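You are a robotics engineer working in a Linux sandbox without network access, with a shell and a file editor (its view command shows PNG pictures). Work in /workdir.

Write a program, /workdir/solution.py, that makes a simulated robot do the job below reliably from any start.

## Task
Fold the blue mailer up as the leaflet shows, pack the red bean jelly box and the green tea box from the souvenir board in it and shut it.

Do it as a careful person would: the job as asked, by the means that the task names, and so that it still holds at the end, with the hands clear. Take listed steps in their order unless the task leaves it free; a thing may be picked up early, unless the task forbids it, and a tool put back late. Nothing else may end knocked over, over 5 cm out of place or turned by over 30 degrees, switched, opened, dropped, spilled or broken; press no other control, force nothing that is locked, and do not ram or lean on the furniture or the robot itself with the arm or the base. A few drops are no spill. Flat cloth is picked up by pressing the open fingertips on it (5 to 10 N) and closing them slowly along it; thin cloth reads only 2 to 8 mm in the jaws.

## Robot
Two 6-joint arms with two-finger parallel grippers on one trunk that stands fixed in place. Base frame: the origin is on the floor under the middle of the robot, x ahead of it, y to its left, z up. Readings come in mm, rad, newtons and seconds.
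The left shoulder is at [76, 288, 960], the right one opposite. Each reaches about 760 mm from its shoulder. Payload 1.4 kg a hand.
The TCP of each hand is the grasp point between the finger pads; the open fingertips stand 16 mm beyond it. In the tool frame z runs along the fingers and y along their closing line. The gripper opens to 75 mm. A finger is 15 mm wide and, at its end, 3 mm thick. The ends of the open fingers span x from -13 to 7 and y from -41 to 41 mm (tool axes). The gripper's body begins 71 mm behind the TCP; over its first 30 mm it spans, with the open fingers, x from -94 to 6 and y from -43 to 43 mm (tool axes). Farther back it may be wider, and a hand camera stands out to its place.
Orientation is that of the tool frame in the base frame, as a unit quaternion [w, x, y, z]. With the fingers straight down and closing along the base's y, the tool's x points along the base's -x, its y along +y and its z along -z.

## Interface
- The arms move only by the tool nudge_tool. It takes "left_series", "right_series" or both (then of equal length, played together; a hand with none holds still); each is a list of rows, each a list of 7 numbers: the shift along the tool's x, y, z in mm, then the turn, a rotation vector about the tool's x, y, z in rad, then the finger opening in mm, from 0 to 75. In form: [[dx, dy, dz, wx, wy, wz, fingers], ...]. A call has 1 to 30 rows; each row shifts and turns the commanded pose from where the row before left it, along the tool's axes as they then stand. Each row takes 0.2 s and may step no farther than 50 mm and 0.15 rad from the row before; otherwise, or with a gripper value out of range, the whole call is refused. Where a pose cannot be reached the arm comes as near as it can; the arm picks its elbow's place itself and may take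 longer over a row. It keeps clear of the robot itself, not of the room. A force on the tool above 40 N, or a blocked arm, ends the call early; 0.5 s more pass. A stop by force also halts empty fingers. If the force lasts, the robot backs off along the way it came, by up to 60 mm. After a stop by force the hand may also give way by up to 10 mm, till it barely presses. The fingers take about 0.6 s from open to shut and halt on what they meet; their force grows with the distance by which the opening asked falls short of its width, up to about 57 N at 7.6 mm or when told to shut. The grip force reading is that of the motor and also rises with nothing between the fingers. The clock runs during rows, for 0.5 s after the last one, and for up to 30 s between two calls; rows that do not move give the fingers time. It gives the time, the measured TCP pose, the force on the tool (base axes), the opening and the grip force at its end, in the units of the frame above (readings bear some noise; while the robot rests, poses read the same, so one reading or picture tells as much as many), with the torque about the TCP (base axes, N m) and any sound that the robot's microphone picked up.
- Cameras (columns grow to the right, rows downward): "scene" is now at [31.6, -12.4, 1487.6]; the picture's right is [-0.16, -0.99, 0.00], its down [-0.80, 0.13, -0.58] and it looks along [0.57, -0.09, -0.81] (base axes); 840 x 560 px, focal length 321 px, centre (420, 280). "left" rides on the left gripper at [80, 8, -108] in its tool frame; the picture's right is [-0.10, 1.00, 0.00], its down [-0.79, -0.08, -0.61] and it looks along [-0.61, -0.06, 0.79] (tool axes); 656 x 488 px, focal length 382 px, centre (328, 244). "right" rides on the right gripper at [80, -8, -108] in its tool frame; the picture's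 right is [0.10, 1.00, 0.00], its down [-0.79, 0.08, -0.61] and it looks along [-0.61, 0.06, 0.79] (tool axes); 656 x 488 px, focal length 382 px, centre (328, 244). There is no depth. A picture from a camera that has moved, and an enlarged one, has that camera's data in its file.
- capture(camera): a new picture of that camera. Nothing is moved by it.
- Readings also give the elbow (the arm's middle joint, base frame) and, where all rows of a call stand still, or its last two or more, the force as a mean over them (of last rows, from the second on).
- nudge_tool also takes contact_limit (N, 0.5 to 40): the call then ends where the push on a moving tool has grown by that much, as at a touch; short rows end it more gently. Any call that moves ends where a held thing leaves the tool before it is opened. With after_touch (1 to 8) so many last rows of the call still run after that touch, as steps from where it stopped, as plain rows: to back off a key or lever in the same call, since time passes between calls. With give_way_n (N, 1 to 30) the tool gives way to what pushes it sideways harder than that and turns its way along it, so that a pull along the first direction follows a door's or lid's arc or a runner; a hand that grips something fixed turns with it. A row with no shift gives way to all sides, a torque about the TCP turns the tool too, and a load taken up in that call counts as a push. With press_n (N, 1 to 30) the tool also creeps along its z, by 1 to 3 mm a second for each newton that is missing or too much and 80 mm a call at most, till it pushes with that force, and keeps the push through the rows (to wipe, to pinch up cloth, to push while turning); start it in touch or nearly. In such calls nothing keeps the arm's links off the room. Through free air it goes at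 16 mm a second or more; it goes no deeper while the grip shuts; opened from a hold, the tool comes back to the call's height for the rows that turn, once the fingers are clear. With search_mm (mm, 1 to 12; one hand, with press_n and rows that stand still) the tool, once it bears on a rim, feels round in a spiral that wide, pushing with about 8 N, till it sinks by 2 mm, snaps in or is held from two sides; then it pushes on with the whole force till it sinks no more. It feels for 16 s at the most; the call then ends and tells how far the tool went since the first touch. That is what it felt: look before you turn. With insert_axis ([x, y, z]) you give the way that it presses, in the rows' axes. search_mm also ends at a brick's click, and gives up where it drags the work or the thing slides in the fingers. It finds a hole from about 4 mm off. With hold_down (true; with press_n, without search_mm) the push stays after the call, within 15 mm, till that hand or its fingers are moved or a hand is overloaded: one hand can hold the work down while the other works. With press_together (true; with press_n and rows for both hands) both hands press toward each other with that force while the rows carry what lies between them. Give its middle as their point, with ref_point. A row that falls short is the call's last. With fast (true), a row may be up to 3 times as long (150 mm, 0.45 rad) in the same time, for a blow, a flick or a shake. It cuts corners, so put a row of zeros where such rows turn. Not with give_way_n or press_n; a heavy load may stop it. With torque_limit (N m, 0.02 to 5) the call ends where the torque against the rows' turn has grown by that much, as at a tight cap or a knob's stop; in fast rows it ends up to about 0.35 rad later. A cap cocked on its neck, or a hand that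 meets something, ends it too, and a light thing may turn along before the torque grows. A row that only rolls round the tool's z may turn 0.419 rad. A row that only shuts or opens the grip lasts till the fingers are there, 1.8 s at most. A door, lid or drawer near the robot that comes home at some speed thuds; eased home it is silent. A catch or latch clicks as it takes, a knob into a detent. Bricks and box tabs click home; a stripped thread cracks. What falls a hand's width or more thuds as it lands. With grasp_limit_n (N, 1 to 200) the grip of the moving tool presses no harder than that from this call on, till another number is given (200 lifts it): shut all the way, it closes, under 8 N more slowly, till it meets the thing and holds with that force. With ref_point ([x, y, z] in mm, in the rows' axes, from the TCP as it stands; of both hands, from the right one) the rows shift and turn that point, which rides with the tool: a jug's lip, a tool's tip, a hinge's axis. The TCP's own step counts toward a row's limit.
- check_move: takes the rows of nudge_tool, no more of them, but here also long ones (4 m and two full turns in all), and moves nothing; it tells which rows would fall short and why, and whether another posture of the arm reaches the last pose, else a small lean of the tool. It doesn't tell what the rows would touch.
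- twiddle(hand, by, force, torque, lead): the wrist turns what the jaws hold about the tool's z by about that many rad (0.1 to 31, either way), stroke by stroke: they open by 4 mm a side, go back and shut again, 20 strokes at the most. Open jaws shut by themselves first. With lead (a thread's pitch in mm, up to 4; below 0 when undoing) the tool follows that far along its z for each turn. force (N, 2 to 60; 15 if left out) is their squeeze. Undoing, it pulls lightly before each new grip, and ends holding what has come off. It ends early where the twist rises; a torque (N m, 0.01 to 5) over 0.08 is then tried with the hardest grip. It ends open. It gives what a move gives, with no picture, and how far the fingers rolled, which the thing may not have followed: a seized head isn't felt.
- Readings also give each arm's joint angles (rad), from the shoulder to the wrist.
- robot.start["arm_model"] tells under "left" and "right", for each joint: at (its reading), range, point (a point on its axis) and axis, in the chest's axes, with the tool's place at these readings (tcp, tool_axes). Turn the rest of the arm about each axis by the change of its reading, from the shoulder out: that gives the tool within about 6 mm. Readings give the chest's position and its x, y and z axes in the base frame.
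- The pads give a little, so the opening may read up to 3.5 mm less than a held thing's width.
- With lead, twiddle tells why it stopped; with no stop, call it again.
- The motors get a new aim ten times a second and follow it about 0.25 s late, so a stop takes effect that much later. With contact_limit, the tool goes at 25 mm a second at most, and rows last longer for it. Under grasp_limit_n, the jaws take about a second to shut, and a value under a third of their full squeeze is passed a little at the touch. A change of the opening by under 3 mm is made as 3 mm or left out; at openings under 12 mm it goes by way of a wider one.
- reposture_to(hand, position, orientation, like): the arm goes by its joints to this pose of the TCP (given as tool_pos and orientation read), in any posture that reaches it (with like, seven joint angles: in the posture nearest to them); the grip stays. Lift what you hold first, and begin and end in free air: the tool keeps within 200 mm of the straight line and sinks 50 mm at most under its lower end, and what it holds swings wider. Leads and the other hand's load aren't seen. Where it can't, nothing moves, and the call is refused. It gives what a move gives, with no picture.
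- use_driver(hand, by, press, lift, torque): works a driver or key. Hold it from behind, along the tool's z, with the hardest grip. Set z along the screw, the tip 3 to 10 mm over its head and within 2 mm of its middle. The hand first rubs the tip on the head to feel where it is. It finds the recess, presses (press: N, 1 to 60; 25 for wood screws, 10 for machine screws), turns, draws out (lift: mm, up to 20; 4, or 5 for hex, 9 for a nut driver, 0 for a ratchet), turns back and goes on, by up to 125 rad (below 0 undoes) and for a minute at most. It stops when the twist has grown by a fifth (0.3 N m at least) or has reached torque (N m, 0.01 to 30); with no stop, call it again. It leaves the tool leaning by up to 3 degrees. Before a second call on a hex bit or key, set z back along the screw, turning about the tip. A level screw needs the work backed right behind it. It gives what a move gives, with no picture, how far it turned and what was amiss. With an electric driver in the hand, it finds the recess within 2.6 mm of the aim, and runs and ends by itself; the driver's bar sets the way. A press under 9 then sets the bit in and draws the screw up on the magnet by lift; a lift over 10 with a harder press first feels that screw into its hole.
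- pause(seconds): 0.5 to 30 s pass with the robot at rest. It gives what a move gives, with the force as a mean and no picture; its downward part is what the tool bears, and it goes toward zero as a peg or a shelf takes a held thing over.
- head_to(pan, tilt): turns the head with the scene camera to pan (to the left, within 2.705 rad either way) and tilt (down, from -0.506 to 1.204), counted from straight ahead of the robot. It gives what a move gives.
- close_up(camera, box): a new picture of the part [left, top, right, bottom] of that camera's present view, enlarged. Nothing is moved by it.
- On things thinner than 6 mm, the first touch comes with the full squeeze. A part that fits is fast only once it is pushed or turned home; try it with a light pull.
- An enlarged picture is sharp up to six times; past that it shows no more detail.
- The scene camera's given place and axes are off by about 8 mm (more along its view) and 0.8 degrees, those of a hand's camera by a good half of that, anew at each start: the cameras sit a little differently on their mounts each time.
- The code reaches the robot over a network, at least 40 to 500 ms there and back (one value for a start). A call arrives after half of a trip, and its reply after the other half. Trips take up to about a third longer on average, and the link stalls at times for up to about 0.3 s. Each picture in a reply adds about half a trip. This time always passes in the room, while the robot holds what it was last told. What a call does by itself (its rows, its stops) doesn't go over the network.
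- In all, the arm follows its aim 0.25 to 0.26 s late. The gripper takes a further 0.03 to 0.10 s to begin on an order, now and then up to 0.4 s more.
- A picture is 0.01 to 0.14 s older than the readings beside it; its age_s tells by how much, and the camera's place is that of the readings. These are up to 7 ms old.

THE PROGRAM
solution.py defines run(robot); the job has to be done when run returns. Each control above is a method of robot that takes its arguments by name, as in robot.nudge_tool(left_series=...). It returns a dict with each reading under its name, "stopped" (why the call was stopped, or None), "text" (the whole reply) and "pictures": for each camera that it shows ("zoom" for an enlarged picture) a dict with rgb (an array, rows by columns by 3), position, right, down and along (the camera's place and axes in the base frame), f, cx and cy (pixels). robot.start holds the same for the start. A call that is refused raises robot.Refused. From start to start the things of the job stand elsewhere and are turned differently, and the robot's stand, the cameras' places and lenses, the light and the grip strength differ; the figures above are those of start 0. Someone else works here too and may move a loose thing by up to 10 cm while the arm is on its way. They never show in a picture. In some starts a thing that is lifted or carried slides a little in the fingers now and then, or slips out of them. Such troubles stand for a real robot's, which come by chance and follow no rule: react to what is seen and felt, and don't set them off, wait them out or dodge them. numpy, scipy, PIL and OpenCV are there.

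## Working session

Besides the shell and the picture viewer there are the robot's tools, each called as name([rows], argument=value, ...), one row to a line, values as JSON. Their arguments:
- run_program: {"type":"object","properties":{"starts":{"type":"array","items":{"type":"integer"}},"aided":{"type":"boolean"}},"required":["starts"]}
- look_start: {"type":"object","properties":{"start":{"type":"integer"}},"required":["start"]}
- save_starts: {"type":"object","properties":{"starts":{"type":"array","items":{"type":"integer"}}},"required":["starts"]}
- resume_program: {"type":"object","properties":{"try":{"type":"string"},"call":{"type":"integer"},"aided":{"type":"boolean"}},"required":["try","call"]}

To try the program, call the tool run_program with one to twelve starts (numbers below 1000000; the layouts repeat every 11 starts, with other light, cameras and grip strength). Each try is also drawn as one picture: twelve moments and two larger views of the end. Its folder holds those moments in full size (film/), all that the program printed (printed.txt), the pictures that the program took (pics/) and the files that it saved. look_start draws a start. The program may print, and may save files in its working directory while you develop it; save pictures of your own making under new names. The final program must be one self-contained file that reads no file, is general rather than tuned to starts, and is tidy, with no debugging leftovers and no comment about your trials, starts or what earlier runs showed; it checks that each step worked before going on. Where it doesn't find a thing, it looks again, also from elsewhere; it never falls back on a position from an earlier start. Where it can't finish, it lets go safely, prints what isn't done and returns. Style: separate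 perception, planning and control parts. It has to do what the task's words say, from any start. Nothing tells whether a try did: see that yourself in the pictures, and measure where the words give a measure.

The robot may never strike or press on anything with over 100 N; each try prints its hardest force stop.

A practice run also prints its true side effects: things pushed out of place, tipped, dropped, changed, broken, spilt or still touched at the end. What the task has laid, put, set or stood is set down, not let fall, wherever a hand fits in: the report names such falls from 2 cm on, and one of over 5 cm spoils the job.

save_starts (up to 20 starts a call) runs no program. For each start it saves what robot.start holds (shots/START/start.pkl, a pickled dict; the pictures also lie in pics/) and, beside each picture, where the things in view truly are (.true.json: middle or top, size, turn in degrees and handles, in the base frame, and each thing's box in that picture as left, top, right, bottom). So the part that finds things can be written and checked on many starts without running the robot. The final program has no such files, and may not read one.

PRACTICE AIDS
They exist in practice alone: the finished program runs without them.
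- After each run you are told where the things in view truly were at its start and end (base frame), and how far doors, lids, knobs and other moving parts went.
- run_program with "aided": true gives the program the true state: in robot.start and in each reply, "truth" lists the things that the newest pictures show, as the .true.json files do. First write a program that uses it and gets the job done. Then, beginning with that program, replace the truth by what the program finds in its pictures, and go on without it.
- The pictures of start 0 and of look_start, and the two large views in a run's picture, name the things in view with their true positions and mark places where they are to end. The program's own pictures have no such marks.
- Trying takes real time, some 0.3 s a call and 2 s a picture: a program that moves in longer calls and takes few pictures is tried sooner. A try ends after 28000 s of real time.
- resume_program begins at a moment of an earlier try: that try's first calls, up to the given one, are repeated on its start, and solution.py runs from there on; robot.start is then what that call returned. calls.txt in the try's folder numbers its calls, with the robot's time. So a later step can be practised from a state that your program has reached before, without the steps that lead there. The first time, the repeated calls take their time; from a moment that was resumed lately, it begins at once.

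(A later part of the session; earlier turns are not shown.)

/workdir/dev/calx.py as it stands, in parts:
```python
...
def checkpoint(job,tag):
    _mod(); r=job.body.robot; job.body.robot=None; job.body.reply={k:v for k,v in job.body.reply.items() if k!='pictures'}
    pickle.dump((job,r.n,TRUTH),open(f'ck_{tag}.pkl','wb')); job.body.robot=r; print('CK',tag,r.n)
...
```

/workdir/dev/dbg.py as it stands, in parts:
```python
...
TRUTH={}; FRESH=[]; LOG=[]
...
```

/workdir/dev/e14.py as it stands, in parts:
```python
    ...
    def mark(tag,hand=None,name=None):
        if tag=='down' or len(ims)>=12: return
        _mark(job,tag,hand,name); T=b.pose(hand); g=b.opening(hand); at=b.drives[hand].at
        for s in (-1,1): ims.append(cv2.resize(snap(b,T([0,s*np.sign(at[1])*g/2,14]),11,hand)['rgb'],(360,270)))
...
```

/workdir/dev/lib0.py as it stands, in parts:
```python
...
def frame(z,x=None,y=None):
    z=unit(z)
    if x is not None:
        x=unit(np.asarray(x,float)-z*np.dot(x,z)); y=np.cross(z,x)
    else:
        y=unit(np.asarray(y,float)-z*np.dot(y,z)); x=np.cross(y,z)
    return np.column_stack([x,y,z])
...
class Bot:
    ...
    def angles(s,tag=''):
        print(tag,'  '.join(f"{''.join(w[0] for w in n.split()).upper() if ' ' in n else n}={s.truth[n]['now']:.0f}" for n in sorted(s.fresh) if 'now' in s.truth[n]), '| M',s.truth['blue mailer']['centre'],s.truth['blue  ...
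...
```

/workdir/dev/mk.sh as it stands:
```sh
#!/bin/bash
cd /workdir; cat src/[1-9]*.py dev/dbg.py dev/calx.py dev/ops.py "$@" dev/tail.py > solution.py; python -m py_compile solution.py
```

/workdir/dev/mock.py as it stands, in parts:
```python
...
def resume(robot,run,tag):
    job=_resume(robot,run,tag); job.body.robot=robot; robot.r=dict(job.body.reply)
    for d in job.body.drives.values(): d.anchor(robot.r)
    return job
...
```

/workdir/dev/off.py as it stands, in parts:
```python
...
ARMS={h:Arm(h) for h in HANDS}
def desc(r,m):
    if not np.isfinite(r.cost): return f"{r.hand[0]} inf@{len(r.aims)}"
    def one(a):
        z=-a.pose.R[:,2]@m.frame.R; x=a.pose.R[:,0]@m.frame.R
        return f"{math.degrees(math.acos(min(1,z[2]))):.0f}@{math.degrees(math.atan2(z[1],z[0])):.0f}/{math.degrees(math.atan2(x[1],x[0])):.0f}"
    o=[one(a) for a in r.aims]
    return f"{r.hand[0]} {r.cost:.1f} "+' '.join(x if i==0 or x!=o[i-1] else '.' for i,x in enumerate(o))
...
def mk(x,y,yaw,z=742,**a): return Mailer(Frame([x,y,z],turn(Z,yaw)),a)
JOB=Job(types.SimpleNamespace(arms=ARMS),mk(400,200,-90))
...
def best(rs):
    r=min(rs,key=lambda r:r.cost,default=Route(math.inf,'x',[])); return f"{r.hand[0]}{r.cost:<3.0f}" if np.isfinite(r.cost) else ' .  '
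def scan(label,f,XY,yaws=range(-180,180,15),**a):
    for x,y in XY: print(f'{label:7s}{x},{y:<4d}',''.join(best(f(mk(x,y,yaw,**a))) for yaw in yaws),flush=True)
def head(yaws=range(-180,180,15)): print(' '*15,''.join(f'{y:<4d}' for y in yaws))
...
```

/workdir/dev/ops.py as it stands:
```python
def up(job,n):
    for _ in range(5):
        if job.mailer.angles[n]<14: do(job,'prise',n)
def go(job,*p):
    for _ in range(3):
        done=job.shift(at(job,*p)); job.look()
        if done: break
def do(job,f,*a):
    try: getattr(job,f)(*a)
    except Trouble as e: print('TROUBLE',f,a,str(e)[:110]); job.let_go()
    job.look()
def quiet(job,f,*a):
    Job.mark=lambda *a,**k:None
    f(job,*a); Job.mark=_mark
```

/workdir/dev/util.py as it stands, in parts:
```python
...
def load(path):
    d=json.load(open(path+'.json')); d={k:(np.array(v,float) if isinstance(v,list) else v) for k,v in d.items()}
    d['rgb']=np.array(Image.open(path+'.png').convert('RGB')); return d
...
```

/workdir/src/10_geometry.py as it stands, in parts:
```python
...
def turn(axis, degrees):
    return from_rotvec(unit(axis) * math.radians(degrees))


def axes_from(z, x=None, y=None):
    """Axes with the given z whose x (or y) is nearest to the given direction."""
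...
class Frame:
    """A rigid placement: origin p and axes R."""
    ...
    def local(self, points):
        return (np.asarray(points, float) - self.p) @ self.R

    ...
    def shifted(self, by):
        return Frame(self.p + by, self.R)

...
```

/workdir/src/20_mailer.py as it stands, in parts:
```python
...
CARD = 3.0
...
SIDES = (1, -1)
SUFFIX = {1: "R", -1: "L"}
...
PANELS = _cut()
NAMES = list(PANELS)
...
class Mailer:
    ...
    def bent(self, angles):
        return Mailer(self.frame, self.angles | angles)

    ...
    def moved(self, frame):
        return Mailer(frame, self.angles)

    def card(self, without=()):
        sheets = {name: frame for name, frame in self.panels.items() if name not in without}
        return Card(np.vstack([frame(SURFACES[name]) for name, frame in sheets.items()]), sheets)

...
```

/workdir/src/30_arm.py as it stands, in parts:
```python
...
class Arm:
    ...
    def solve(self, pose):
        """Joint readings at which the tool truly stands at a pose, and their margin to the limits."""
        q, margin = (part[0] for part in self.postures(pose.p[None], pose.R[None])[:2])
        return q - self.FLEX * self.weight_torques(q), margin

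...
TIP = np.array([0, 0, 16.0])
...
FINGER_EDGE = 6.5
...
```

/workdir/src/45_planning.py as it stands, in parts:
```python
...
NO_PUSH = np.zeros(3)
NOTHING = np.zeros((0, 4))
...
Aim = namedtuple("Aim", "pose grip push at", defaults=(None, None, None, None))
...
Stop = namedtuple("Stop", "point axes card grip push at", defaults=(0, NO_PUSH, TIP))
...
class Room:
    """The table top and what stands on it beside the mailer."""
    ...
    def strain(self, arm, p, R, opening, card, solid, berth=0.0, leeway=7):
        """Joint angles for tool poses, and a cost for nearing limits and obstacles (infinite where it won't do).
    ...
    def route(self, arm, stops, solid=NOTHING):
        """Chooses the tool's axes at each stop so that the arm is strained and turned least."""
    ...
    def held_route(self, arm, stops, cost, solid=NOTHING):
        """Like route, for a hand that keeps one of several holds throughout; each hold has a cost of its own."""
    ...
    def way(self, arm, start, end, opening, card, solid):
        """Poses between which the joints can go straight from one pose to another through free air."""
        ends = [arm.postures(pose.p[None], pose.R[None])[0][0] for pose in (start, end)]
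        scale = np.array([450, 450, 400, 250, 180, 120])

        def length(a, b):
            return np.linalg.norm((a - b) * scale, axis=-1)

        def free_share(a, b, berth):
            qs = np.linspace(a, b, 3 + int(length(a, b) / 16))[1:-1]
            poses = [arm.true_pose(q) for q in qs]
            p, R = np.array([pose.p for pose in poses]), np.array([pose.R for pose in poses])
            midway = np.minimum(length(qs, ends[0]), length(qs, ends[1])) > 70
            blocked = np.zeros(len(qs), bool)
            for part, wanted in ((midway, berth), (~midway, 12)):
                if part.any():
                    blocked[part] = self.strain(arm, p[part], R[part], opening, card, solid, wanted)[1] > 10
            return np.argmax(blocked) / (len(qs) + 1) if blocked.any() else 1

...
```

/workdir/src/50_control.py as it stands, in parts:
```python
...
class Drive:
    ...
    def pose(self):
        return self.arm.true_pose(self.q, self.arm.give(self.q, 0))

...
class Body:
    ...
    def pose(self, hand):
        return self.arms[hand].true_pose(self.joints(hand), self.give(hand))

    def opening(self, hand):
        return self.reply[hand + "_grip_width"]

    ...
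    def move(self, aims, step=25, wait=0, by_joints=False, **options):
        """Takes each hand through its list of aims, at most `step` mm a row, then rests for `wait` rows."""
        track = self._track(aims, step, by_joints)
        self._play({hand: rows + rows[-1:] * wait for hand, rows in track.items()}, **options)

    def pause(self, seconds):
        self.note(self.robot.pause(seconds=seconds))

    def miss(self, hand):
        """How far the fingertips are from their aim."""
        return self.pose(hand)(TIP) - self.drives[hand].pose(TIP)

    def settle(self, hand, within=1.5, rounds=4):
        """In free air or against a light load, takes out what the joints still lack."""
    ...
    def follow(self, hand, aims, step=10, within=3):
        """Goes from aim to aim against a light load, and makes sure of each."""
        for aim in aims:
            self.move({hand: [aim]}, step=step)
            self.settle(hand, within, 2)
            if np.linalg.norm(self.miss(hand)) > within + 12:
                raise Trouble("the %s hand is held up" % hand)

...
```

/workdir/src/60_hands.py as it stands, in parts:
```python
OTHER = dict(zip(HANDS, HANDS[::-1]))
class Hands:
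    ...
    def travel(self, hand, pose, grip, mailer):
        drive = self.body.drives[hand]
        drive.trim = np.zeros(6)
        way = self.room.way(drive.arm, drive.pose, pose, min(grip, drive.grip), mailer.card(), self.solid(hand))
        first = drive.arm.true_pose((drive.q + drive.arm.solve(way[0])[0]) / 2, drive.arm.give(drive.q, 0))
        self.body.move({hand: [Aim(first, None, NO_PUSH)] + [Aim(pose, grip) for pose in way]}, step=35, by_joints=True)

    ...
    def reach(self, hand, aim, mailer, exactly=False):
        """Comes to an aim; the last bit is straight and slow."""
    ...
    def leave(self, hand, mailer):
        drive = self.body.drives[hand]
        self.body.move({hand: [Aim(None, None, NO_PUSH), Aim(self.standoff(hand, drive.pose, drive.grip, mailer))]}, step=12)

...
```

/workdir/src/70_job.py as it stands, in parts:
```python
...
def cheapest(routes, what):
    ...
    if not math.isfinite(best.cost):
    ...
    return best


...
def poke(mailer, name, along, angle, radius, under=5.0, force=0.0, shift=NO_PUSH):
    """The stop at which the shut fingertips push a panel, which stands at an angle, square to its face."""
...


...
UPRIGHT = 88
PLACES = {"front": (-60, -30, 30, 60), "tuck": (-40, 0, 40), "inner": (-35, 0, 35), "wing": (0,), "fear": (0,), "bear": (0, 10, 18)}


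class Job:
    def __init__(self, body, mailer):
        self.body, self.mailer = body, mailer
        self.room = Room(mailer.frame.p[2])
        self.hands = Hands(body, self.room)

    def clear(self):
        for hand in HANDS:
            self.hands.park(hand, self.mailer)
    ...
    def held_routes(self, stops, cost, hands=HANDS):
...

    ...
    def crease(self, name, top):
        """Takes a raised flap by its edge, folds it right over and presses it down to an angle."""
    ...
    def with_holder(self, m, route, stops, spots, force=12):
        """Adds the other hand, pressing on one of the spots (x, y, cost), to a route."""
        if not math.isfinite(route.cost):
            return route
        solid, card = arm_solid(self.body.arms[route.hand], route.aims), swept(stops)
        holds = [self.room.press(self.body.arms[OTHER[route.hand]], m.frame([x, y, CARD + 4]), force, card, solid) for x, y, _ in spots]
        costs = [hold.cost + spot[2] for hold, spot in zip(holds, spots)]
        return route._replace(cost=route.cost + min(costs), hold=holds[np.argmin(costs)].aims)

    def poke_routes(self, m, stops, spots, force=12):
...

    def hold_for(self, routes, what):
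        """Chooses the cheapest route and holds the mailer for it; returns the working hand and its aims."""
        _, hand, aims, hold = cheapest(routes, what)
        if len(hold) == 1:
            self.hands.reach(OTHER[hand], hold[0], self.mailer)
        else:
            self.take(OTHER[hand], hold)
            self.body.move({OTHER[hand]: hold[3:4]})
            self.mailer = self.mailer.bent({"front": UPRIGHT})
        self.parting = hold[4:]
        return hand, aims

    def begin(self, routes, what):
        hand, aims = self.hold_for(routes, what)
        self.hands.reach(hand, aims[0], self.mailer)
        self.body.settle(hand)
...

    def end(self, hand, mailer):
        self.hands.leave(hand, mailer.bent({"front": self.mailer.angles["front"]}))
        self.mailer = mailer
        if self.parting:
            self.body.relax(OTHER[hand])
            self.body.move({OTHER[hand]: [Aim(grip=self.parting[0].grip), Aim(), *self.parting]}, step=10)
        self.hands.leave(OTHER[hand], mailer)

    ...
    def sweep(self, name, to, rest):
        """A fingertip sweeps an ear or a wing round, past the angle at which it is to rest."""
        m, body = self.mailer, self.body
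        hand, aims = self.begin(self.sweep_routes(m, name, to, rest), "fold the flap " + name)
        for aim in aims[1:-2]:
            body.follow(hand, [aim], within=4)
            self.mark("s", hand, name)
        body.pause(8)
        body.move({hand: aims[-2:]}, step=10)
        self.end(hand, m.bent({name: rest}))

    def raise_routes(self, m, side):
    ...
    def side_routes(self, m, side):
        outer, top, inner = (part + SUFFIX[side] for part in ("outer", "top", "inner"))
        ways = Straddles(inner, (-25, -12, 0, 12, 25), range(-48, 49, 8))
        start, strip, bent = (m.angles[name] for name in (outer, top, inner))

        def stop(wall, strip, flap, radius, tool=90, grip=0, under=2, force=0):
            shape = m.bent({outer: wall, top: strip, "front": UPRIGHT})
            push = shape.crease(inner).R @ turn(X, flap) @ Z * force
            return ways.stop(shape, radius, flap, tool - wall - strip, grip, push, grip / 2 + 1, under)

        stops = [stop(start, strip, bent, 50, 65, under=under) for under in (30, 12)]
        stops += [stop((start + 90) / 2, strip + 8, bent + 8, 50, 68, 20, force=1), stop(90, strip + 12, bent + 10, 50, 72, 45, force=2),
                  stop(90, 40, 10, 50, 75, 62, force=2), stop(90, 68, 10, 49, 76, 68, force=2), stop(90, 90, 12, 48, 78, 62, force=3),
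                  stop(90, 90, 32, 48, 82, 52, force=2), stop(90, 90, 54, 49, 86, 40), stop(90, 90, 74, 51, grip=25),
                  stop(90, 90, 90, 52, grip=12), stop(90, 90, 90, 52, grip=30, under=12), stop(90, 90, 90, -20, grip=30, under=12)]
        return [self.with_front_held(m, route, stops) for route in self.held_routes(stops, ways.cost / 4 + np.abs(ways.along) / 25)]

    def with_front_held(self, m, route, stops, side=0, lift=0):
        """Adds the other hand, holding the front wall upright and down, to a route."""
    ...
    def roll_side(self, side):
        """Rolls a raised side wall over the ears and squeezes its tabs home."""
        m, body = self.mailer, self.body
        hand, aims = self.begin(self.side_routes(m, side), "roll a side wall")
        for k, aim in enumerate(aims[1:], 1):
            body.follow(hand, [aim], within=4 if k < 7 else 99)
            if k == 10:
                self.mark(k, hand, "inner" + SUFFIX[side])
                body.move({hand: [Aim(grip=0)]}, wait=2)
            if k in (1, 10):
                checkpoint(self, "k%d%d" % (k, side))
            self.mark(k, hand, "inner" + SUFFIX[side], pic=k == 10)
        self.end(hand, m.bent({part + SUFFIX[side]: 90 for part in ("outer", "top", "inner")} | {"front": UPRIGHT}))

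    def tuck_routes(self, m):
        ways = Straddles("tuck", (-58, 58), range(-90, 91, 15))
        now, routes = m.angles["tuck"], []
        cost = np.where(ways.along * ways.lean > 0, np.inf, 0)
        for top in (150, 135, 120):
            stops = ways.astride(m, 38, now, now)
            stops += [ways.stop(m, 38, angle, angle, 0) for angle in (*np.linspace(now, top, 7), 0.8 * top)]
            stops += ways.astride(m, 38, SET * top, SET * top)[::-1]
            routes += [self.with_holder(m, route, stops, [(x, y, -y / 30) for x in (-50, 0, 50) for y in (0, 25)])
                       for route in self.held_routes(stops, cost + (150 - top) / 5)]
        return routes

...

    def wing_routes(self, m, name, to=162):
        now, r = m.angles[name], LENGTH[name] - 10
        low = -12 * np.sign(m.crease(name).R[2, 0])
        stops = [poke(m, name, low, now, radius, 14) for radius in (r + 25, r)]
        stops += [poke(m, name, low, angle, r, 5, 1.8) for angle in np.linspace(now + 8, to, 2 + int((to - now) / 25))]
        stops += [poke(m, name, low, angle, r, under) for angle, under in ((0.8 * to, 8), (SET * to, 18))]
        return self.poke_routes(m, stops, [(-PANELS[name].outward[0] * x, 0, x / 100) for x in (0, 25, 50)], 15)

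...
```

```bash
cd /workdir && python - <<'E'
s=open('src/70_job.py').read()
a=s.index('    def tuck_routes'); b=s.index('    def wing_routes')
s=s[:a]+s[b:]
open('src/70_job.py','w').write(s)
E
cat > dev/e30.py <<'E'
def run(robot):
    job=resume(robot,'069','g')
    do(job,'raise_side',1)
    assert job.mailer.angles['outerR']>30
    do(job,'roll_side',1); checkpoint(job,'h')
    do(job,'fold_wing','wingL'); do(job,'fold_wing','wingR'); checkpoint(job,'w')
E
python dev/mock.py dev/e30.py 10;  dev/mk.sh dev/e30.py; python - <<'E'
import json
for n in range(11):
    T=json.load(open(f'/workdir/shots/{n}/pics/000_scene.true.json'))['things']
    print(n,[(t['centre'],t['yaw'],t['size']) for t in T if 'box' in t['name']])
print([t for t in T if 'inside' in t['name']])
E
```

```text
start 10 [raise a side wall: r1] TROUBLE roll_side (1,) no way was found to roll a side wall
[fold the flap wingL: l8] [fold the flap wingR: r11] ok 96 calls 188s cpu 8
0 [([491.0, -261.0, 760.0], -116.0, [83.0, 33.0, 21.0]), ([579.0, -303.0, 759.0], -116.0, [76.0, 42.0, 20.0])]
1 [([588.0, -74.0, 762.0], -170.0, [88.0, 35.0, 20.0]), ([604.0, -161.0, 762.0], -170.0, [79.0, 44.0, 20.0])]
2 [([566.0, -69.0, 761.0], 166.0, [86.0, 35.0, 19.0]), ([542.0, -168.0, 762.0], 166.0, [81.0, 45.0, 22.0])]
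3 [([440.0, -352.0, 758.0], -147.0, [89.0, 36.0, 22.0]), ([492.0, -430.0, 757.0], -147.0, [76.0, 42.0, 20.0])]
4 [([440.0, -319.0, 751.0], -151.0, [82.0, 33.0, 21.0]), ([486.0, -404.0, 750.0], -151.0, [70.0, 39.0, 19.0])]
5 [([571.0, -101.0, 756.0], -116.0, [88.0, 35.0, 19.0]), ([663.0, -146.0, 756.0], -116.0, [79.0, 44.0, 19.0])]
6 [([443.0, -78.0, 765.0], -144.0, [82.0, 33.0, 21.0]), ([496.0, -149.0, 764.0], -144.0, [77.0, 43.0, 19.0])]
7 [([403.0, -84.0, 757.0], -112.0, [82.0, 33.0, 21.0]), ([490.0, -119.0, 756.0], -112.0, [76.0, 43.0, 19.0])]
8 [([445.0, -147.0, 759.0], -98.0, [89.0, 36.0, 20.0]), ([542.0, -160.0, 758.0], -98.0, [70.0, 39.0, 19.0])]
9 [([583.0, -46.0, 763.0], 47.0, [84.0, 34.0, 21.0]), ([511.0, 20.0, 763.0], 47.0, [80.0, 45.0, 19.0])]
10 [([577.0, -98.0, 762.0], 8.0, [82.0, 33.0, 22.0]), ([564.0, -5.0, 761.0], 8.0, [78.0, 44.0, 19.0])]
[{'name': 'blue mailer inside', 'top': [430.0, 269.0, 748.0], 'size': [142.0, 86.0], 'yaw': -61.0}]
```

```bash
cd /workdir && python - <<'E'
s=open('src/70_job.py').read()
s=s.replace('''        return [self.with_front_held(m, route, stops) for route in self.held_routes(stops, ways.cost / 4 + np.abs(ways.along) / 25)]
''','''        routes = self.held_routes(stops, ways.cost / 4 + np.abs(ways.along) / 25)
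        if m.angles["outer" + SUFFIX[-side]] > 80:
            return [self.with_holder(m, route, stops, [(-side * x, y, 0) for x in (30, 55, 90) for y in (-25, 0)]) for route in routes]
        return [self.with_front_held(m, route, stops) for route in routes]
''')
s=s.replace('''m.frame([x, y, CARD + 4]), force, card, solid)''','''m.frame([x, y, 73 if abs(x) == 90 else CARD + 4]), force, card, solid)''')
open('src/70_job.py','w').write(s)
E
cat > tmp/a.py <<'E'
exec(open('/workdir/dev/off.py').read())
E={k:87 for k in E}
Y_=range(-150,-29,15); head(Y_)
XY=[(380,240),(380,120),(440,200),(400,0)]
for sd,s,o in ((-1,'L','R'),(1,'R','L')):
    scan('first'+s,lambda m:JOB.side_routes(m,sd),XY,Y_,front=80,back=88,tuck=5,**E,**{'outer'+s:50})
    scan('secnd'+s,lambda m:JOB.side_routes(m,sd),XY,Y_,front=88,back=88,tuck=5,**E,**{'outer'+s:50,'outer'+o:90,'top'+o:82,'inner'+o:98})
E
OMP_NUM_THREADS=1 python tmp/a.py
```

```text
                -150-135-120-105-90 -75 -60 -45 -30 
firstL 380,240   .   .  l77 l14 l12 l18  .   .   .  
firstL 380,120   .   .   .  l12 l11 l18  .   .   .  
firstL 440,200   .   .  l20 l11 l11 l11 l11  .   .  
firstL 400,0     .   .   .  l11 l11 l10  .   .   .  
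secndL 380,240   .  l13 l7  l8  l8  l15  .   .   .  
secndL 380,120  l15 l8  l8  l8  l8  l15  .   .   .  
secndL 440,200   .   .  l8  l8  l8  l8  l8  l27  .  
secndL 400,0    l26 l8  l8  l8  l8  l7   .   .   .  
firstR 380,240   .   .   .   .   .  r44 r59  .   .  
firstR 380,120   .   .   .  r41 r11 r11  .   .   .  
firstR 440,200   .   .   .   .   .  r12 r13 r42  .  
firstR 400,0     .   .   .  r11 r11 r12  .  r67  .  
secndR 380,240   .   .   .  r19 r10 r9  r10 r12  .  
secndR 380,120   .   .   .  r13 r7  r7  r8  r8  r25 
secndR 440,200   .   .   .  r10 r9  r9  r10 r26  .  
secndR 400,0     .   .   .  r7  r7  r8  r8  r7  r26 
```

```bash
cd /workdir && python - <<'E'
import re
s=open('src/70_job.py').read()
s=s.replace('''            self.hands.reach(OTHER[hand], hold[0], self.mailer)
''','''            self.hands.reach(OTHER[hand], hold[0], self.mailer, exactly=True)
''')
s=s.replace('''        self.parting = hold[4:]
        return hand, aims
''','''        self.parting = hold[4:]
        drift = self.body.miss(OTHER[hand]) * (X + Y)
        self.mailer = self.mailer.moved(self.mailer.frame.shifted(drift))
        self.mark("drift %s" % self.mailer.frame.p)
        return hand, [aim._replace(pose=aim.pose.shifted(drift)) for aim in aims]
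''')
s=s.replace('''    def end(self, hand, mailer):
        self.hands.leave(hand, mailer.bent({"front": self.mailer.angles["front"]}))
        self.mailer = mailer
''','''    def end(self, hand, angles):
        self.mailer = mailer = self.mailer.bent(angles)
        self.hands.leave(hand, mailer)
''')
s=re.sub(r'self\.end\(hand, (?:m|self\.mailer)\.bent\((.*)\)\)',r'self.end(hand, \1)',s)
s=s.replace('''            if k in (1, 10):
                checkpoint(self, "k%d%d" % (k, side))
''','')
open('src/70_job.py','w').write(s)
E
grep -n "self.end" src/70_job.py; python dev/mock.py dev/e30.py 10;  dev/mk.sh dev/e30.py
```

```text
196:        self.end(hand, {"back": 66, "tuck": 5})
226:        self.end(hand, {"back": SET * OVERBEND})
246:        self.end(hand, {name: UPRIGHT})
307:        self.end(hand, {name: rest})
336:        self.end(hand, {"outer" + SUFFIX[side]: 50})
383:        self.end(hand, {part + SUFFIX[side]: 90 for part in ("outer", "top", "inner")} | {"front": UPRIGHT})
401:        self.end(hand, {name: 96})
start 10 [raise a side wall: r1] [roll a side wall: r10] [fold the flap wingL: l3] [fold the flap wingR: r11] ok 134 calls 243s cpu 9
```

resume_program(try="069_start10", call=352, aided=true)

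```text
start 10: the program ran to its end; ended at 991 s after 98 calls; force stops 0; side effects: none; picture: runs/070_start10/film.png
truly, at the start (base frame, mm): blue mailer middle [426.0, 267.0, 747.0], turned -61.0 degrees; red bean jelly box middle [577.0, -98.0, 762.0], turned 8.0 degrees; blue mailer inside top [430.0, 269.0, 748.0], turned -61.0 degrees; green tea box middle [564.0, -5.0, 761.0], turned 8.0 degrees; blue mailer front wall middle [349.0, 224.0, 747.0], turned to 0.0 degrees (shut 90.0, open 0.0); blue mailer left front ear middle [294.0, 325.0, 747.0], turned to -0.0 degrees (shut 90.0, open 0.0); blue mailer left outer wall middle [365.0, 377.0, 747.0], turned to -0.0 degrees (shut 90.0, open 0.0); blue mailer right front ear middle [406.0, 124.0, 747.0], turned to -0.0 degrees (shut 90.0, open 0.0); blue mailer left wall top middle [347.0, 409.0, 747.0], turned to 0.0 degrees (shut 90.0, open 0.0); blue mailer left inner wall middle [330.0, 439.0, 747.0], turned to 0.0 degrees (shut 90.0, open 0.0); blue mailer right outer wall middle [488.0, 157.0, 747.0], turned to -0.0 degrees (shut 90.0, open 0.0); blue mailer back wall middle [504.0, 311.0, 747.0], turned to -0.0 degrees (shut 90.0, open 0.0); blue mailer left back ear middle [447.0, 411.0, 747.0], turned to 0.0 degrees (shut 90.0, open 0.0); blue mailer right wall top middle [505.0, 126.0, 747.0], turned to 0.0 degrees (shut 90.0, open 0.0); blue mailer right back ear middle [559.0, 210.0, 747.0], turned to 0.0 degrees (shut 90.0, open 0.0); blue mailer right inner wall middle [523.0, 95.0, 747.0], turned to 0.0 degrees (shut 90.0, open 0.0)
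truly, at the end (base frame, mm): blue mailer middle [373.0, 241.0, 747.0], turned -88.0 degrees; red bean jelly box middle [579.0, -104.0, 762.0], turned 9.0 degrees; blue mailer inside top [377.0, 241.0, 748.0], turned -88.0 degrees; green tea box middle [564.0, -12.0, 761.0], turned 9.0 degrees; blue mailer left lid wing middle [430.0, 349.0, 867.0], turned to 0.1 degrees (shut 90.0, open 0.0); blue mailer left wall top middle [370.0, 331.0, 812.0], turned to 83.4 degrees (shut 90.0, open 0.0); blue mailer left front ear middle [338.0, 330.0, 779.0], turned to 89.5 degrees (shut 90.0, open 0.0); blue mailer left outer wall middle [370.0, 335.0, 780.0], turned to 89.6 degrees (shut 90.0, open 0.0); blue mailer left inner wall middle [371.0, 327.0, 781.0], turned to 95.9 degrees (shut 90.0, open 0.0); blue mailer left back ear middle [403.0, 332.0, 779.0], turned to 89.5 degrees (shut 90.0, open 0.0); blue mailer tuck flap middle [432.0, 243.0, 950.0], turned to 5.5 degrees (shut 90.0, open 0.0); blue mailer lid middle [433.0, 243.0, 867.0], turned to 0.4 degrees (shut 90.0, open 0.0); blue mailer front wall middle [316.0, 239.0, 779.0], turned to 88.7 degrees (shut 90.0, open 0.0); blue mailer back wall middle [431.0, 243.0, 780.0], turned to 88.3 degrees (shut 90.0, open 0.0); blue mailer right inner wall middle [376.0, 138.0, 819.0], turned to 42.7 degrees (shut 90.0, open 0.0); blue mailer right front ear middle [344.0, 150.0, 779.0], turned to 89.0 degrees (shut 90.0, open 0.0)
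truly, parts that move: blue mailer front wall turns from 90 (shut) to 0 (open) degrees: 0 at the start, 0 to 137.7 on the way, 88.7 at the end; blue mailer left front ear turns from 90 (shut) to 0 (open) degrees: -0 at the start, -4 to 153.6 on the way, 89.5 at the end; blue mailer left outer wall turns from 90 (shut) to 0 (open) degrees: -0 at the start, -0 to 90.4 on the way, 89.6 at the end; blue mailer right front ear turns from 90 (shut) to 0 (open) degrees: -0 at the start, -4 to 150.1 on the way, 89 at the end; blue mailer left wall top turns from 90 (shut) to 0 (open) degrees: 0 at the start, -0.1 to 98.4 on the way, 83.4 at the end; blue mailer left inner wall turns from 90 (shut) to 0 (open) degrees: 0 at the start, -0.1 to 99.2 on the way, 95.9 at the end; blue mailer right outer wall turns from 90 (shut) to 0 (open) degrees: -0 at the start, -0 to 90.4 on the way, 51.7 at the end; blue mailer back wall turns from 90 (shut) to 0 (open) degrees: -0 at the start, -0 to 151.3 on the way, 88.3 at the end
drift [375.  244.2 745.5]  back=88 bearL=90 bearR=87 fearL=90 fearR=89 front=88 innerL=98 outerL=90 topL=81 x=373 y=242 yaw=-88
lifted [[243.7 -34.4   6.9] g0/42] x=378
under [[208.  -39.   27.1] g0/43] innerR=5 outerR=11 topR=6 x=373 y=240
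up [[ 82.5 -37.  119.1] g0/43] bearR=90 innerR=7 outerR=90 topR=8
LOOK  back=88 bearL=90 fearL=90 fearR=89 front=89 innerL=98 outerL=90 topL=81 tuck=6 x=373 y=242 yaw=-89
drift [371.8 244.6 745.5]  bearR=87
1 [[179.6 -18.3  93.9] g0/43] innerR=1 outerR=51 topR=1
2 [[129.  -20.1 117.7] g20/0] outerR=79
3 [[ 97.3 -19.8 114.5] g45/0] innerR=12 outerR=90 topR=14
4 [[ 80.8 -19.6 101.5] g62/0] bearR=90 innerR=14 topR=37
5 [[ 71.  -20.7  73.1] g68/0] innerR=12 outerR=88 topR=70
6 [[ 72.6 -19.   53.5] g62/0] innerR=16 outerR=85 topR=90
7 [[ 73.3 -17.6  42.5] g52/0] innerR=20 outerR=90 topR=99
8 [[ 77.  -17.3  40.4] g40/2] innerR=31
9 [[ 84.1 -16.9  36. ] g25/1] innerR=54
10 [[ 87.6 -15.8  36.2] g18/54] innerL=96 innerR=75 topL=83 topR=89
10 [[ 87.9 -15.4  36.1] g17/52] innerR=78 topR=87
11 [[ 86.1 -13.8  27.2] g30/0] innerR=67 topR=90
12 [[ 90.5 -17.4  86.2] g30/0] bearR=87 innerR=43 outerR=57 topR=60
LOOK  back=88 bearL=90 fearL=90 fearR=89 front=89 innerL=96 innerR=43 outerL=90 topL=83 tuck=6 x=373 y=241 yaw=-88
CK h 432
TROUBLE fold_wing ('wingL',) no way was found to fold the flap wingL
LOOK  back=88 bearL=90 fearL=90 fearR=89 front=89 innerL=96 innerR=43 outerL=90 topL=83 tuck=6 x=373 y=241 yaw=-88
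TROUBLE fold_wing ('wingR',) no way was found to fold the flap wingR
LOOK  back=88 bearL=90 fearL=90 fearR=89 front=89 innerL=96 innerR=43 outerL=90 topL=83 tuck=6 x=373 y=241 yaw=-88
CK w 450
```

```bash
cd /workdir && python - <<'E'
import re
s=open('src/70_job.py').read()
a=s.index('        start, strip, bent = (m.angles'); b=s.index('        routes = self.held_routes(stops, ways.cost / 4 + np.abs(ways.along) / 25)')
s=s[:a]+'''        now = [m.angles[name] for name in (outer, top, inner)]

        def stop(wall, strip, flap, radius, tool, grip, force=0, under=2):
            shape = m.bent({outer: wall, top: strip, "front": UPRIGHT})
            push = (shape.crease(inner).R @ turn(X, flap) @ Z if flap < 30 else -Z) * force
            return ways.stop(shape, radius, flap, tool - wall - strip, grip, push, grip / 2 + 1, under)

        totals = ROLL[:, :3].sum(1)
        tool, grip = (np.interp(sum(now), totals, ROLL[:, k]) for k in (4, 5))
        stops = [stop(*now, 52, tool, grip * (sum(now) < 90), under=under) for under in (30, 12)]
        stops += [stop(*row) for row in ROLL[totals > sum(now) + 15]]
        stops += [stop(90, 90, 90, radius, 90, 30, under=10) for radius in (54, -20)]
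'''+s[b:]
s=s.replace('''PLACES = {''','''# How a side wall is rolled: angles of its three creases, the fingertip's radius, the tool's angle, opening and push.
ROLL = np.array([(50, 0, 0, 52, 65, 0, 0), (70, 8, 8, 52, 68, 20, 1), (90, 12, 10, 52, 72, 45, 2), (90, 40, 12, 53, 75, 62, 2),
                 (90, 68, 12, 54, 76, 72, 2), (90, 92, 14, 54, 78, 70, 3), (90, 95, 30, 55, 82, 61, 4), (90, 95, 48, 57, 86, 49, 5),
                 (90, 95, 62, 60, 90, 35, 5)])
PLACES = {''')
a=s.index('        for k, aim in enumerate(aims[1:], 1):'); b=s.index('        self.end(hand, {part +')
s=s[:a]+'''        for aim in aims[1:-2]:
            body.follow(hand, [aim], within=4)
            self.mark("r", hand, "inner" + SUFFIX[side])
        body.move({hand: [Aim(aims[-2].pose, 10, NO_PUSH), Aim(grip=0)]}, step=8, wait=2)
        self.mark("sq", hand, "inner" + SUFFIX[side])
        body.move({hand: [aims[-2], Aim(), aims[-1]]}, step=15)
'''+s[b:]
s=s.replace('for radius in (54, -20)]','for radius in (56, -20)]')
open('src/70_job.py','w').write(s)
E
cat > dev/e30.py <<'E'
def run(robot):
    job=resume(robot,'070','h')
    do(job,'roll_side',1); checkpoint(job,'h')
    assert job.mailer.angles['outerR']>80
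    do(job,'fold_wing','wingL'); do(job,'fold_wing','wingR'); checkpoint(job,'w')
E
python dev/mock.py dev/e30.py 10;  dev/mk.sh dev/e30.py
```

```text
start 10 [roll a side wall: r2] [fold the flap wingL: l3] TROUBLE fold_wing ('wingR',) no way was found to fold the flap wingR
ok 76 calls 127s cpu 5
```

resume_program(try="070_start10", call=432, aided=true)

```text
start 10: the program ran to its end; ended at 1021 s after 33 calls; force stops 0; side effects: none; picture: runs/071_start10/film.png
truly, at the start (base frame, mm): blue mailer middle [426.0, 267.0, 747.0], turned -61.0 degrees; red bean jelly box middle [577.0, -98.0, 762.0], turned 8.0 degrees; blue mailer inside top [430.0, 269.0, 748.0], turned -61.0 degrees; green tea box middle [564.0, -5.0, 761.0], turned 8.0 degrees; blue mailer front wall middle [349.0, 224.0, 747.0], turned to 0.0 degrees (shut 90.0, open 0.0); blue mailer left front ear middle [294.0, 325.0, 747.0], turned to -0.0 degrees (shut 90.0, open 0.0); blue mailer left outer wall middle [365.0, 377.0, 747.0], turned to -0.0 degrees (shut 90.0, open 0.0); blue mailer right front ear middle [406.0, 124.0, 747.0], turned to -0.0 degrees (shut 90.0, open 0.0); blue mailer left wall top middle [347.0, 409.0, 747.0], turned to 0.0 degrees (shut 90.0, open 0.0); blue mailer left inner wall middle [330.0, 439.0, 747.0], turned to 0.0 degrees (shut 90.0, open 0.0); blue mailer right outer wall middle [488.0, 157.0, 747.0], turned to -0.0 degrees (shut 90.0, open 0.0); blue mailer back wall middle [504.0, 311.0, 747.0], turned to -0.0 degrees (shut 90.0, open 0.0); blue mailer left back ear middle [447.0, 411.0, 747.0], turned to 0.0 degrees (shut 90.0, open 0.0); blue mailer right wall top middle [505.0, 126.0, 747.0], turned to 0.0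 degrees (shut 90.0, open 0.0); blue mailer right back ear middle [559.0, 210.0, 747.0], turned to 0.0 degrees (shut 90.0, open 0.0); blue mailer right inner wall middle [523.0, 95.0, 747.0], turned to 0.0 degrees (shut 90.0, open 0.0)
truly, at the end (base frame, mm): blue mailer middle [374.0, 257.0, 747.0], turned -87.0 degrees; red bean jelly box middle [579.0, -104.0, 762.0], turned 9.0 degrees; blue mailer inside top [378.0, 257.0, 748.0], turned -87.0 degrees; green tea box middle [564.0, -12.0, 761.0], turned 9.0 degrees; blue mailer left lid wing middle [426.0, 366.0, 867.0], turned to 0.1 degrees (shut 90.0, open 0.0); blue mailer left wall top middle [369.0, 347.0, 812.0], turned to 84.2 degrees (shut 90.0, open 0.0); blue mailer left outer wall middle [369.0, 351.0, 780.0], turned to 89.6 degrees (shut 90.0, open 0.0); blue mailer left inner wall middle [370.0, 343.0, 781.0], turned to 95.1 degrees (shut 90.0, open 0.0); blue mailer tuck flap middle [430.0, 260.0, 950.0], turned to 5.5 degrees (shut 90.0, open 0.0); blue mailer lid middle [432.0, 260.0, 867.0], turned to 0.3 degrees (shut 90.0, open 0.0); blue mailer front wall middle [317.0, 254.0, 779.0], turned to 88.7 degrees (shut 90.0, open 0.0); blue mailer back wall middle [431.0, 260.0, 780.0], turned to 89.2 degrees (shut 90.0, open 0.0); blue mailer right lid wing middle [437.0, 154.0, 867.0], turned to 0.1 degrees (shut 90.0, open 0.0); blue mailer right front ear middle [347.0, 165.0, 779.0], turned to 89.2 degrees (shut 90.0, open 0.0); blue mailer right back ear middle [411.0, 168.0, 778.0], turned to 86.8 degrees (shut 90.0, open 0.0); blue mailer right inner wall middle [381.0, 113.0, 796.0], turned to 42.5 degrees (shut 90.0, open 0.0)
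truly, parts that move: blue mailer front wall turns from 90 (shut) to 0 (open) degrees: 0 at the start, 0 to 88.7 on the way, 88.7 at the end; blue mailer left front ear turns from 90 (shut) to 0 (open) degrees: -0 at the start, -0 to -0 on the way, -0 at the end; blue mailer left outer wall turns from 90 (shut) to 0 (open) degrees: -0 at the start, -0 to 90.4 on the way, 89.6 at the end; blue mailer right front ear turns from 90 (shut) to 0 (open) degrees: -0 at the start, -0 to 93.4 on the way, 89.2 at the end; blue mailer left wall top turns from 90 (shut) to 0 (open) degrees: 0 at the start, 0 to 84.2 on the way, 84.2 at the end; blue mailer left inner wall turns from 90 (shut) to 0 (open) degrees: 0 at the start, 0 to 97.9 on the way, 95.1 at the end; blue mailer right outer wall turns from 90 (shut) to 0 (open) degrees: -0 at the start, -0 to 90.4 on the way, 12.2 at the end; blue mailer back wall turns from 90 (shut) to 0 (open) degrees: -0 at the start, -0 to 89.2 on the way, 89.2 at the end
drift [372.2 244.2 745.5]  back=88 fearR=89 front=89 innerL=96 innerR=43 outerL=90 outerR=52 topL=83 tuck=6 x=373 y=241 yaw=-88
r [[92.4  6.8 97.3] g0/40] bearL=90 topR=58
r [[81.2  2.  72.8] g72/0] innerR=45 topR=72
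TROUBLE roll_side (1,) the right hand is held up
LOOK  back=89 bearR=87 fearR=89 front=89 innerL=95 innerR=42 outerL=90 topL=84 tuck=6 x=374 y=257 yaw=-87
CK h 465
EXC AssertionError() [('run', 1548)]
```

```bash
cd /workdir && cat > tmp/a.py <<'E'
exec(open('/workdir/dev/off.py').read())
B={k:90 for k in NAMES[1:] if k not in('lid','tuck','wingL','wingR')}|dict(front=88,back=88,tuck=5)
m=mk(373,241,-88,**B)
def pr(self,m,stops,spots,force=12):
    for a in ARMS.values():
        r=self.room.route(a,stops); print(desc(r,m),'| holder',self.with_holder(m,r,stops,spots,force).cost-r.cost)
        if np.isfinite(r.cost): print('   ',np.array([self.room.strain(a,x.pose.p[None],x.pose.R[None],0,s.card,NOTHING)[1][0] for x,s in zip(r.aims,stops)]))
Job.poke_routes=pr
JOB.wing_routes(m,'wingL'); JOB.wing_routes(m.bent(dict(wingL=96)),'wingR')
E
OMP_NUM_THREADS=1 python tmp/a.py
```

```text
l 0.0 40@-173/34 . . . . . . . . . . . | holder 6.477616204446527
    [0. 0. 0. 0. 0. 0. 0. 0. 0. 0. 0. 0.]
r inf@0 | holder nan
l 1.3 10@-146/-132 0@0/-132 . 10@-2/-132 . 20@-38/-132 30@-50/-133 . . 40@-59/-136 . . | holder inf
    [0.  0.  0.3 0.1 0.  0.  0.  0.  0.  0.  0.  0. ]
r 0.0 90@-2/-92 . . . . . . . . . . . | holder 6.907851661548994
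    [0. 0. 0. 0. 0. 0. 0. 0. 0. 0. 0. 0.]
```

```bash
cd /workdir && python - <<'E'
import re
s=open('src/70_job.py').read()
s=s.replace('''[(-PANELS[name].outward[0] * x, 0, x / 100) for x in (0, 25, 50)], 15)''','''[(-PANELS[name].outward[0] * 90, y, 0) for y in (-35, -15)], 12)''')
s=s.replace('''        body.move({hand: [Aim(aims[-2].pose, 10, NO_PUSH), Aim(grip=0)]}, step=8, wait=2)
        self.mark("sq", hand, "inner" + SUFFIX[side])
''','''        for push in (0, 8, 12):
            if push:
                body.move({hand: [Aim(grip=30), aims[-3]._replace(push=-Z * push)]}, wait=1)
            body.move({hand: [Aim(aims[-2].pose, 10, NO_PUSH), Aim(grip=0)]}, step=8, wait=2)
            self.mark("sq", hand, "inner" + SUFFIX[side])
            if body.opening(hand) < 11:
                break
''')
s+='''
    def pack_routes(self, m, good, x):
        holds = [(along, lean, flip, end) for along in (-12, 0, 12) for lean in range(-48, 49, 6) for flip in SIDES for end in SIDES]
        along, lean, _, _ = np.array(holds, float).T
        axes = np.array([turn(Y, lean) @ axes_from(-Z, x=X * flip) for _, lean, flip, _ in holds])
        corner = TIP - np.outer(np.sign(axes[:, 2, 0].round(3)), X) * FINGER_EDGE
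        there = np.array([m.frame.R @ turn(Z, 90 * end) for *_, end in holds])
        width = good.size[1]

        def stop(foot, R, height, grip):
            return Stop(foot + along[:, None] * R[..., 0] + Z * (5 + height), R @ axes, m.card(), grip, NO_PUSH, corner)

        stops = [stop(good.frame.p, good.frame.R, height, grip) for height, grip in ((45, 75), (0, 75), (30, width))]
        stops += [stop(m.frame([x, 4, CARD]), there, height, width + wider) for height, wider in ((90, 0), (30, 0), (0, 0), (0, 9), (80, 9))]
        return [Room(self.room.table).held_route(arm, stops, (lean / 30) ** 2 + np.abs(along) / 10) for arm in self.body.arms.values()]

    def pack(self, good, x):
        """Takes a box gently by its sides and sets it down in the mailer."""
        m, body = self.mailer, self.body
        _, hand, aims, _ = cheapest(self.pack_routes(m, good, x), "pack the " + good.name)
        self.hands.travel(hand, aims[0].pose, 75, m)
        body.settle(hand)
        body.follow(hand, aims[1:2], within=2)
        body.move({hand: [Aim(grip=0)]}, wait=6, grasp_limit_n=6)
        self.mark("gripped", hand)
        body.move({hand: [Aim(aims[2].pose), Aim(aims[2].pose.shifted(Z * 30))]}, step=12)
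        self.hands.travel(hand, aims[3].pose, 0, m)
        body.settle(hand)
        body.follow(hand, [Aim(aims[4].pose)], within=2)
        self.mark("over", hand)
        body.move({hand: [Aim(aims[5].pose), Aim(push=-Z * 3)]}, step=6)
        self.mark("down", hand)
        body.move({hand: [aims[6], Aim(), Aim(), aims[7]]}, step=10, grasp_limit_n=200)
        self.mark("off", hand, pic=True)
        self.hands.leave(hand, m)

    def swing_routes(self, m, name, radius, force, to, rest):
        now, routes = m.angles[name], []
        for x in (-40, 0, 40):
            stops = [poke(m, name, x, now, radius, under) for under in (28, 12)]
            stops += [poke(m, name, x, angle, radius, 5, force) for angle in np.linspace(now + 5, to, 2 + int((to - now) / 22))]
            stops += [poke(m, name, x, rest, radius, under) for under in (8, 20)]
            routes += self.poke_routes(m, stops, [(side * 90, y, -y / 30) for side in SIDES for y in (-30, 0, 25)], 10)
        return routes

    def swing(self, name, radius, force, to, rest, home=0):
        m, body = self.mailer, self.body
        hand, aims = self.begin(self.swing_routes(m, name, radius, force, to, rest), "fold the " + name)
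        for aim in aims[1:-2]:
            body.follow(hand, [aim], within=4)
            self.mark("s", hand, name)
        if home:
            body.move({hand: [Aim(push=-Z * home)]}, wait=1)
            self.mark("home", hand, name, pic=True)
        body.pause(8)
        body.move({hand: aims[-2:]}, step=8)
        self.end(hand, {name: rest})
'''
s=s.replace('class Job:','Good = namedtuple("Good", "name frame size")         # the frame is under its middle, x along it\n\n\nclass Job:')
open('src/70_job.py','w').write(s)
E
cat >> dev/calx.py <<'E'
def true_good(n):
    t=TRUTH[{'j':'red bean jelly box','t':'green tea box'}[n]]; return Good(t['name'],Frame(np.array(t['centre'])-Z*t['size'][2]/2,turn(Z,t['yaw'])),t['size'])
E
cat > tmp/a.py <<'E'
exec(open('/workdir/dev/off.py').read())
import json
B={k:90 for k in NAMES[1:] if k not in('lid','tuck','wingL','wingR')}|dict(front=88,back=88)
Y_=range(-150,1,30); head(Y_)
for n in ('wingL','wingR'): scan(n,lambda m:JOB.wing_routes(m,n),[(380,240),(400,60)],Y_,tuck=5,**B)
W=dict(wingL=96,wingR=96)
scan('tuck',lambda m:JOB.swing_routes(m,'tuck',46,.6,108,102),[(380,240),(400,60)],Y_,tuck=5,**B,**W)
scan('lid',lambda m:JOB.swing_routes(m,'lid',90,2,90,90),[(380,240),(400,60)],Y_,tuck=102,**B,**W)
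for n in (0,1,3,5,8,9,10):
    T=json.load(open(f'/workdir/shots/{n}/pics/000_scene.true.json'))['things']
    G=[Good('',Frame(np.array(t['centre'])-Z*10,turn(Z,t['yaw'])),t['size']) for t in T if 'box' in t['name']]
    for x,y in ((380,240),(380,120),(380,0)):
        print(n,x,y,'\t',' | '.join(''.join(best(JOB.pack_routes(mk(x,y,yaw,tuck=5,**B),g,s)) for yaw in Y_) for g,s in zip(G,(-27,27))))
E
OMP_NUM_THREADS=1 python tmp/a.py
```

```text
                -150-120-90 -60 -30 0   
wingL  380,240  l11 l3  l-0 l-0 l1  l1  
wingL  400,60    .  l0  l-0 l-0 l1  l1  
wingR  380,240  r3  r1  r-0 r-0 l9  l5  
wingR  400,60   r1  r-0 r-0 r0   .   .  
tuck   380,240  r-1 l-1 l-1 l-1 l-1 l-1 
tuck   400,60   r-1 l-1 l-1 l-1 l-1 l-1 
lid    380,240  l-1 l-1 l-1 l-1 l-1 l0  
lid    400,60   r-1 r-1 l-1 l-1 l-1 l-1 
0 380 240 	  .   .   .  r20 r4  r4   |  .   .   .  r5  r5   .  
0 380 120 	  .   .  r2  r2  r2  r2   |  .  r2  r2  r2  r2  r1  
0 380 0 	 r10 r2  r2  r2  r1  r1   | r13 r2  r2  r1  r1  r1  
1 380 240 	  .   .   .  r20 r4  r4   |  .   .   .  r8  r7   .  
1 380 120 	  .   .  r2  r2  r2  r2   |  .  r3  r3  r3  r3  r2  
1 380 0 	 r10 r2   .   .  r20 r1   | r13 r3  r2  r2  r2  r2  
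3 380 240 	  .   .   .  r20 r4  r4   |  .   .   .  r5  r5   .  
3 380 120 	  .   .  r2  r2  r2  r2   |  .  r2  r2  r2  r2  r1  
3 380 0 	 r10 r2  r2  r2  r1  r1   | r13 r2  r2  r1  r1  r1  
5 380 240 	  .   .   .  r20 r4  r4   |  .   .   .   .   .   .  
5 380 120 	  .   .  r2  r2  r2  r2   |  .   .   .   .   .   .  
5 380 0 	 r10 r2  r2   .  r1  r1   |  .   .   .   .   .   .  
8 380 240 	 l3  l3  l3  l3  l3  r4   |  .   .   .  r5  r5   .  
8 380 120 	 l4  l3  r2  r2  r2  r2   |  .  r2  r2  r2  r2  r1  
8 380 0 	 r10 r23  .  r2  r1  r1   | r13 r2  r2  r1  r1  r1  
9 380 240 	  .   .   .  r20 r4  r4   | l5  l5  l5  l5  l5  l13 
9 380 120 	  .   .  r2  r2  r2  r2   | l5  r3   .   .  r3  r2  
9 380 0 	 r11 r2  r2  r2   .  r1   |  .   .   .   .   .   .  
10 380 240 	  .   .   .  r20 r4  r4   | l3  l3  l3  l3  l3  l13 
10 380 120 	  .   .  r2  r2  r2  r2   | l3  r3   .   .  r3  r2  
10 380 0 	 r10 r2   .  r4  r5  r1   |  .   .   .   .   .  r6  
```

```bash
cd /workdir && cat > dev/e31.py <<'E'
def run(robot):
    job=resume(robot,'069','a')
    quiet(job,do,'crease','tuck',178); checkpoint(job,'t')
    do(job,'lift_lid')
    assert job.mailer.angles['back']>30
    quiet(job,do,'crease','front',140)
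    quiet(job,do,'fold_back'); checkpoint(job,'b')
    assert job.mailer.angles['back']>75
    quiet(job,go,385,235,-83)
    for n in ('bearL','bearR','fearL','fearR'): quiet(job,do,'sweep',n,143,86)
    checkpoint(job,'d')
    quiet(job,do,'raise_side',-1)
    assert job.mailer.angles['outerL']>30
    quiet(job,do,'true_up','back'); checkpoint(job,'e')
    assert job.mailer.angles['back']>84
    do(job,'roll_side',-1); checkpoint(job,'g')
    assert job.mailer.angles['outerL']>80
    quiet(job,do,'raise_side',1); do(job,'roll_side',1); checkpoint(job,'h')
    assert job.mailer.angles['outerR']>80
E
cat > dev/e32.py <<'E'
def rest(job):
    quiet(job,go,380,200,-35)
    for n,x in (('j',-27),('t',27)): do(job,'pack',true_good(n),x); print(job.mailer.frame.local(true_good(n).frame.p))
    checkpoint(job,'p')
    do(job,'fold_wing','wingL'); quiet(job,do,'fold_wing','wingR'); checkpoint(job,'w')
    do(job,'swing','tuck',46,.6,108,102); checkpoint(job,'u')
    assert job.mailer.angles['tuck']>90
    do(job,'swing','lid',90,2,90,90,12)
E
(cat dev/e31.py; echo "    rest(job)"; cat dev/e32.py) > dev/e33.py; python dev/mock.py dev/e33.py 10;  dev/mk.sh dev/e33.py
```

```text
start 10 [fold the tuck: l10] [lift the lid: l4] [fold the front: l4] [fold the back wall: l3] [move the mailer: l7] [fold the flap bearL: l1] [fold the flap bearR: r3] EXC Trouble('the left arm has no free way') [('run', 10), ('quiet', 14), ('do', 11), ('<lambda>', 30), ('clear', 66), ('park', 44), ('travel', 20), ('way', 248)]
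162 calls 332s cpu 15
```

```bash
cd /workdir && cat > tmp/dbgway.py <<'E'
_way=Room.way
def way(self,arm,start,end,opening,card,solid):
    try: return _way(self,arm,start,end,opening,card,solid)
    except Trouble:
        F=card.sheets['floor']
        for P in (start,end):
            print('\nNOWAY',F.local(P(TIP)),P.R[:,2]@F.R,arm.solve(P),[self.strain(arm,P.p[None],P.R[None],opening,card,solid,b,50)[1] for b in (0,12,28)])
        raise
Room.way=way
E
cat dev/e33.py tmp/dbgway.py > tmp/e.py; python dev/mock.py tmp/e.py 10 | cut -c1-300 | tail -5
```

```text
NOWAY [-8.4  0.6 54.2] [-0.1  0.5 -0.9] (array([-0.6,  0.1,  2.5,  0.2,  0.4, -0.6]), np.float64(0.5315169223945406)) [array([32.2]), array([33.1]), array([112.8])]

NOWAY [-296.8    0.3  218.9] [-0.1  0.1 -1. ] (array([ 0.7,  0.1,  1.7,  1.2, -0. ,  0. ]), np.float64(0.3299999999999992)) [array([0.]), array([0.]), array([0.])]
EXC Trouble('the left arm has no free way') [('run', 10), ('quiet', 14), ('do', 11), ('<lambda>', 30), ('clear', 66), ('park', 44), ('travel', 20), ('way', 31), ('way', 248)]
162 calls 332s cpu 14
```

```bash
cd /workdir && python - <<'E'
s=open('src/45_planning.py').read()
s=s.replace('''            midway = np.minimum(length(qs, ends[0]), length(qs, ends[1])) > 70
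''','''            from_ends = np.array([length(qs, q) for q in ends])
            midway = from_ends.min(0) > 70
            allowed = 10 + cramped @ np.clip(1.5 - from_ends / 80, 0, 1)
''')
s=s.replace('''solid, wanted)[1] > 10''','''solid, wanted, 30)[1] > allowed[part]''')
s=s.replace('''        scale = np.array([450, 450, 400, 250, 180, 120])
''','''        scale = np.array([450, 450, 400, 250, 180, 120])
        cramped = np.minimum(self.strain(arm, np.array([start.p, end.p]), np.array([start.R, end.R]), opening, card, solid, 12, 30)[1], 60)
''')
open('src/45_planning.py','w').write(s)
E
python dev/mock.py dev/e33.py 10;  dev/mk.sh dev/e33.py
```

```text
start 10 [fold the tuck: l10] [lift the lid: l4] [fold the front: l4] [fold the back wall: l3] [move the mailer: l7] [fold the flap bearL: l1] [fold the flap bearR: r3] [fold the flap fearL: l1] [fold the flap fearR: r1] TROUBLE raise_side (-1,) no way was found to raise a side wall
EXC AssertionError() [('run', 13)]
241 calls 484s cpu 14
```

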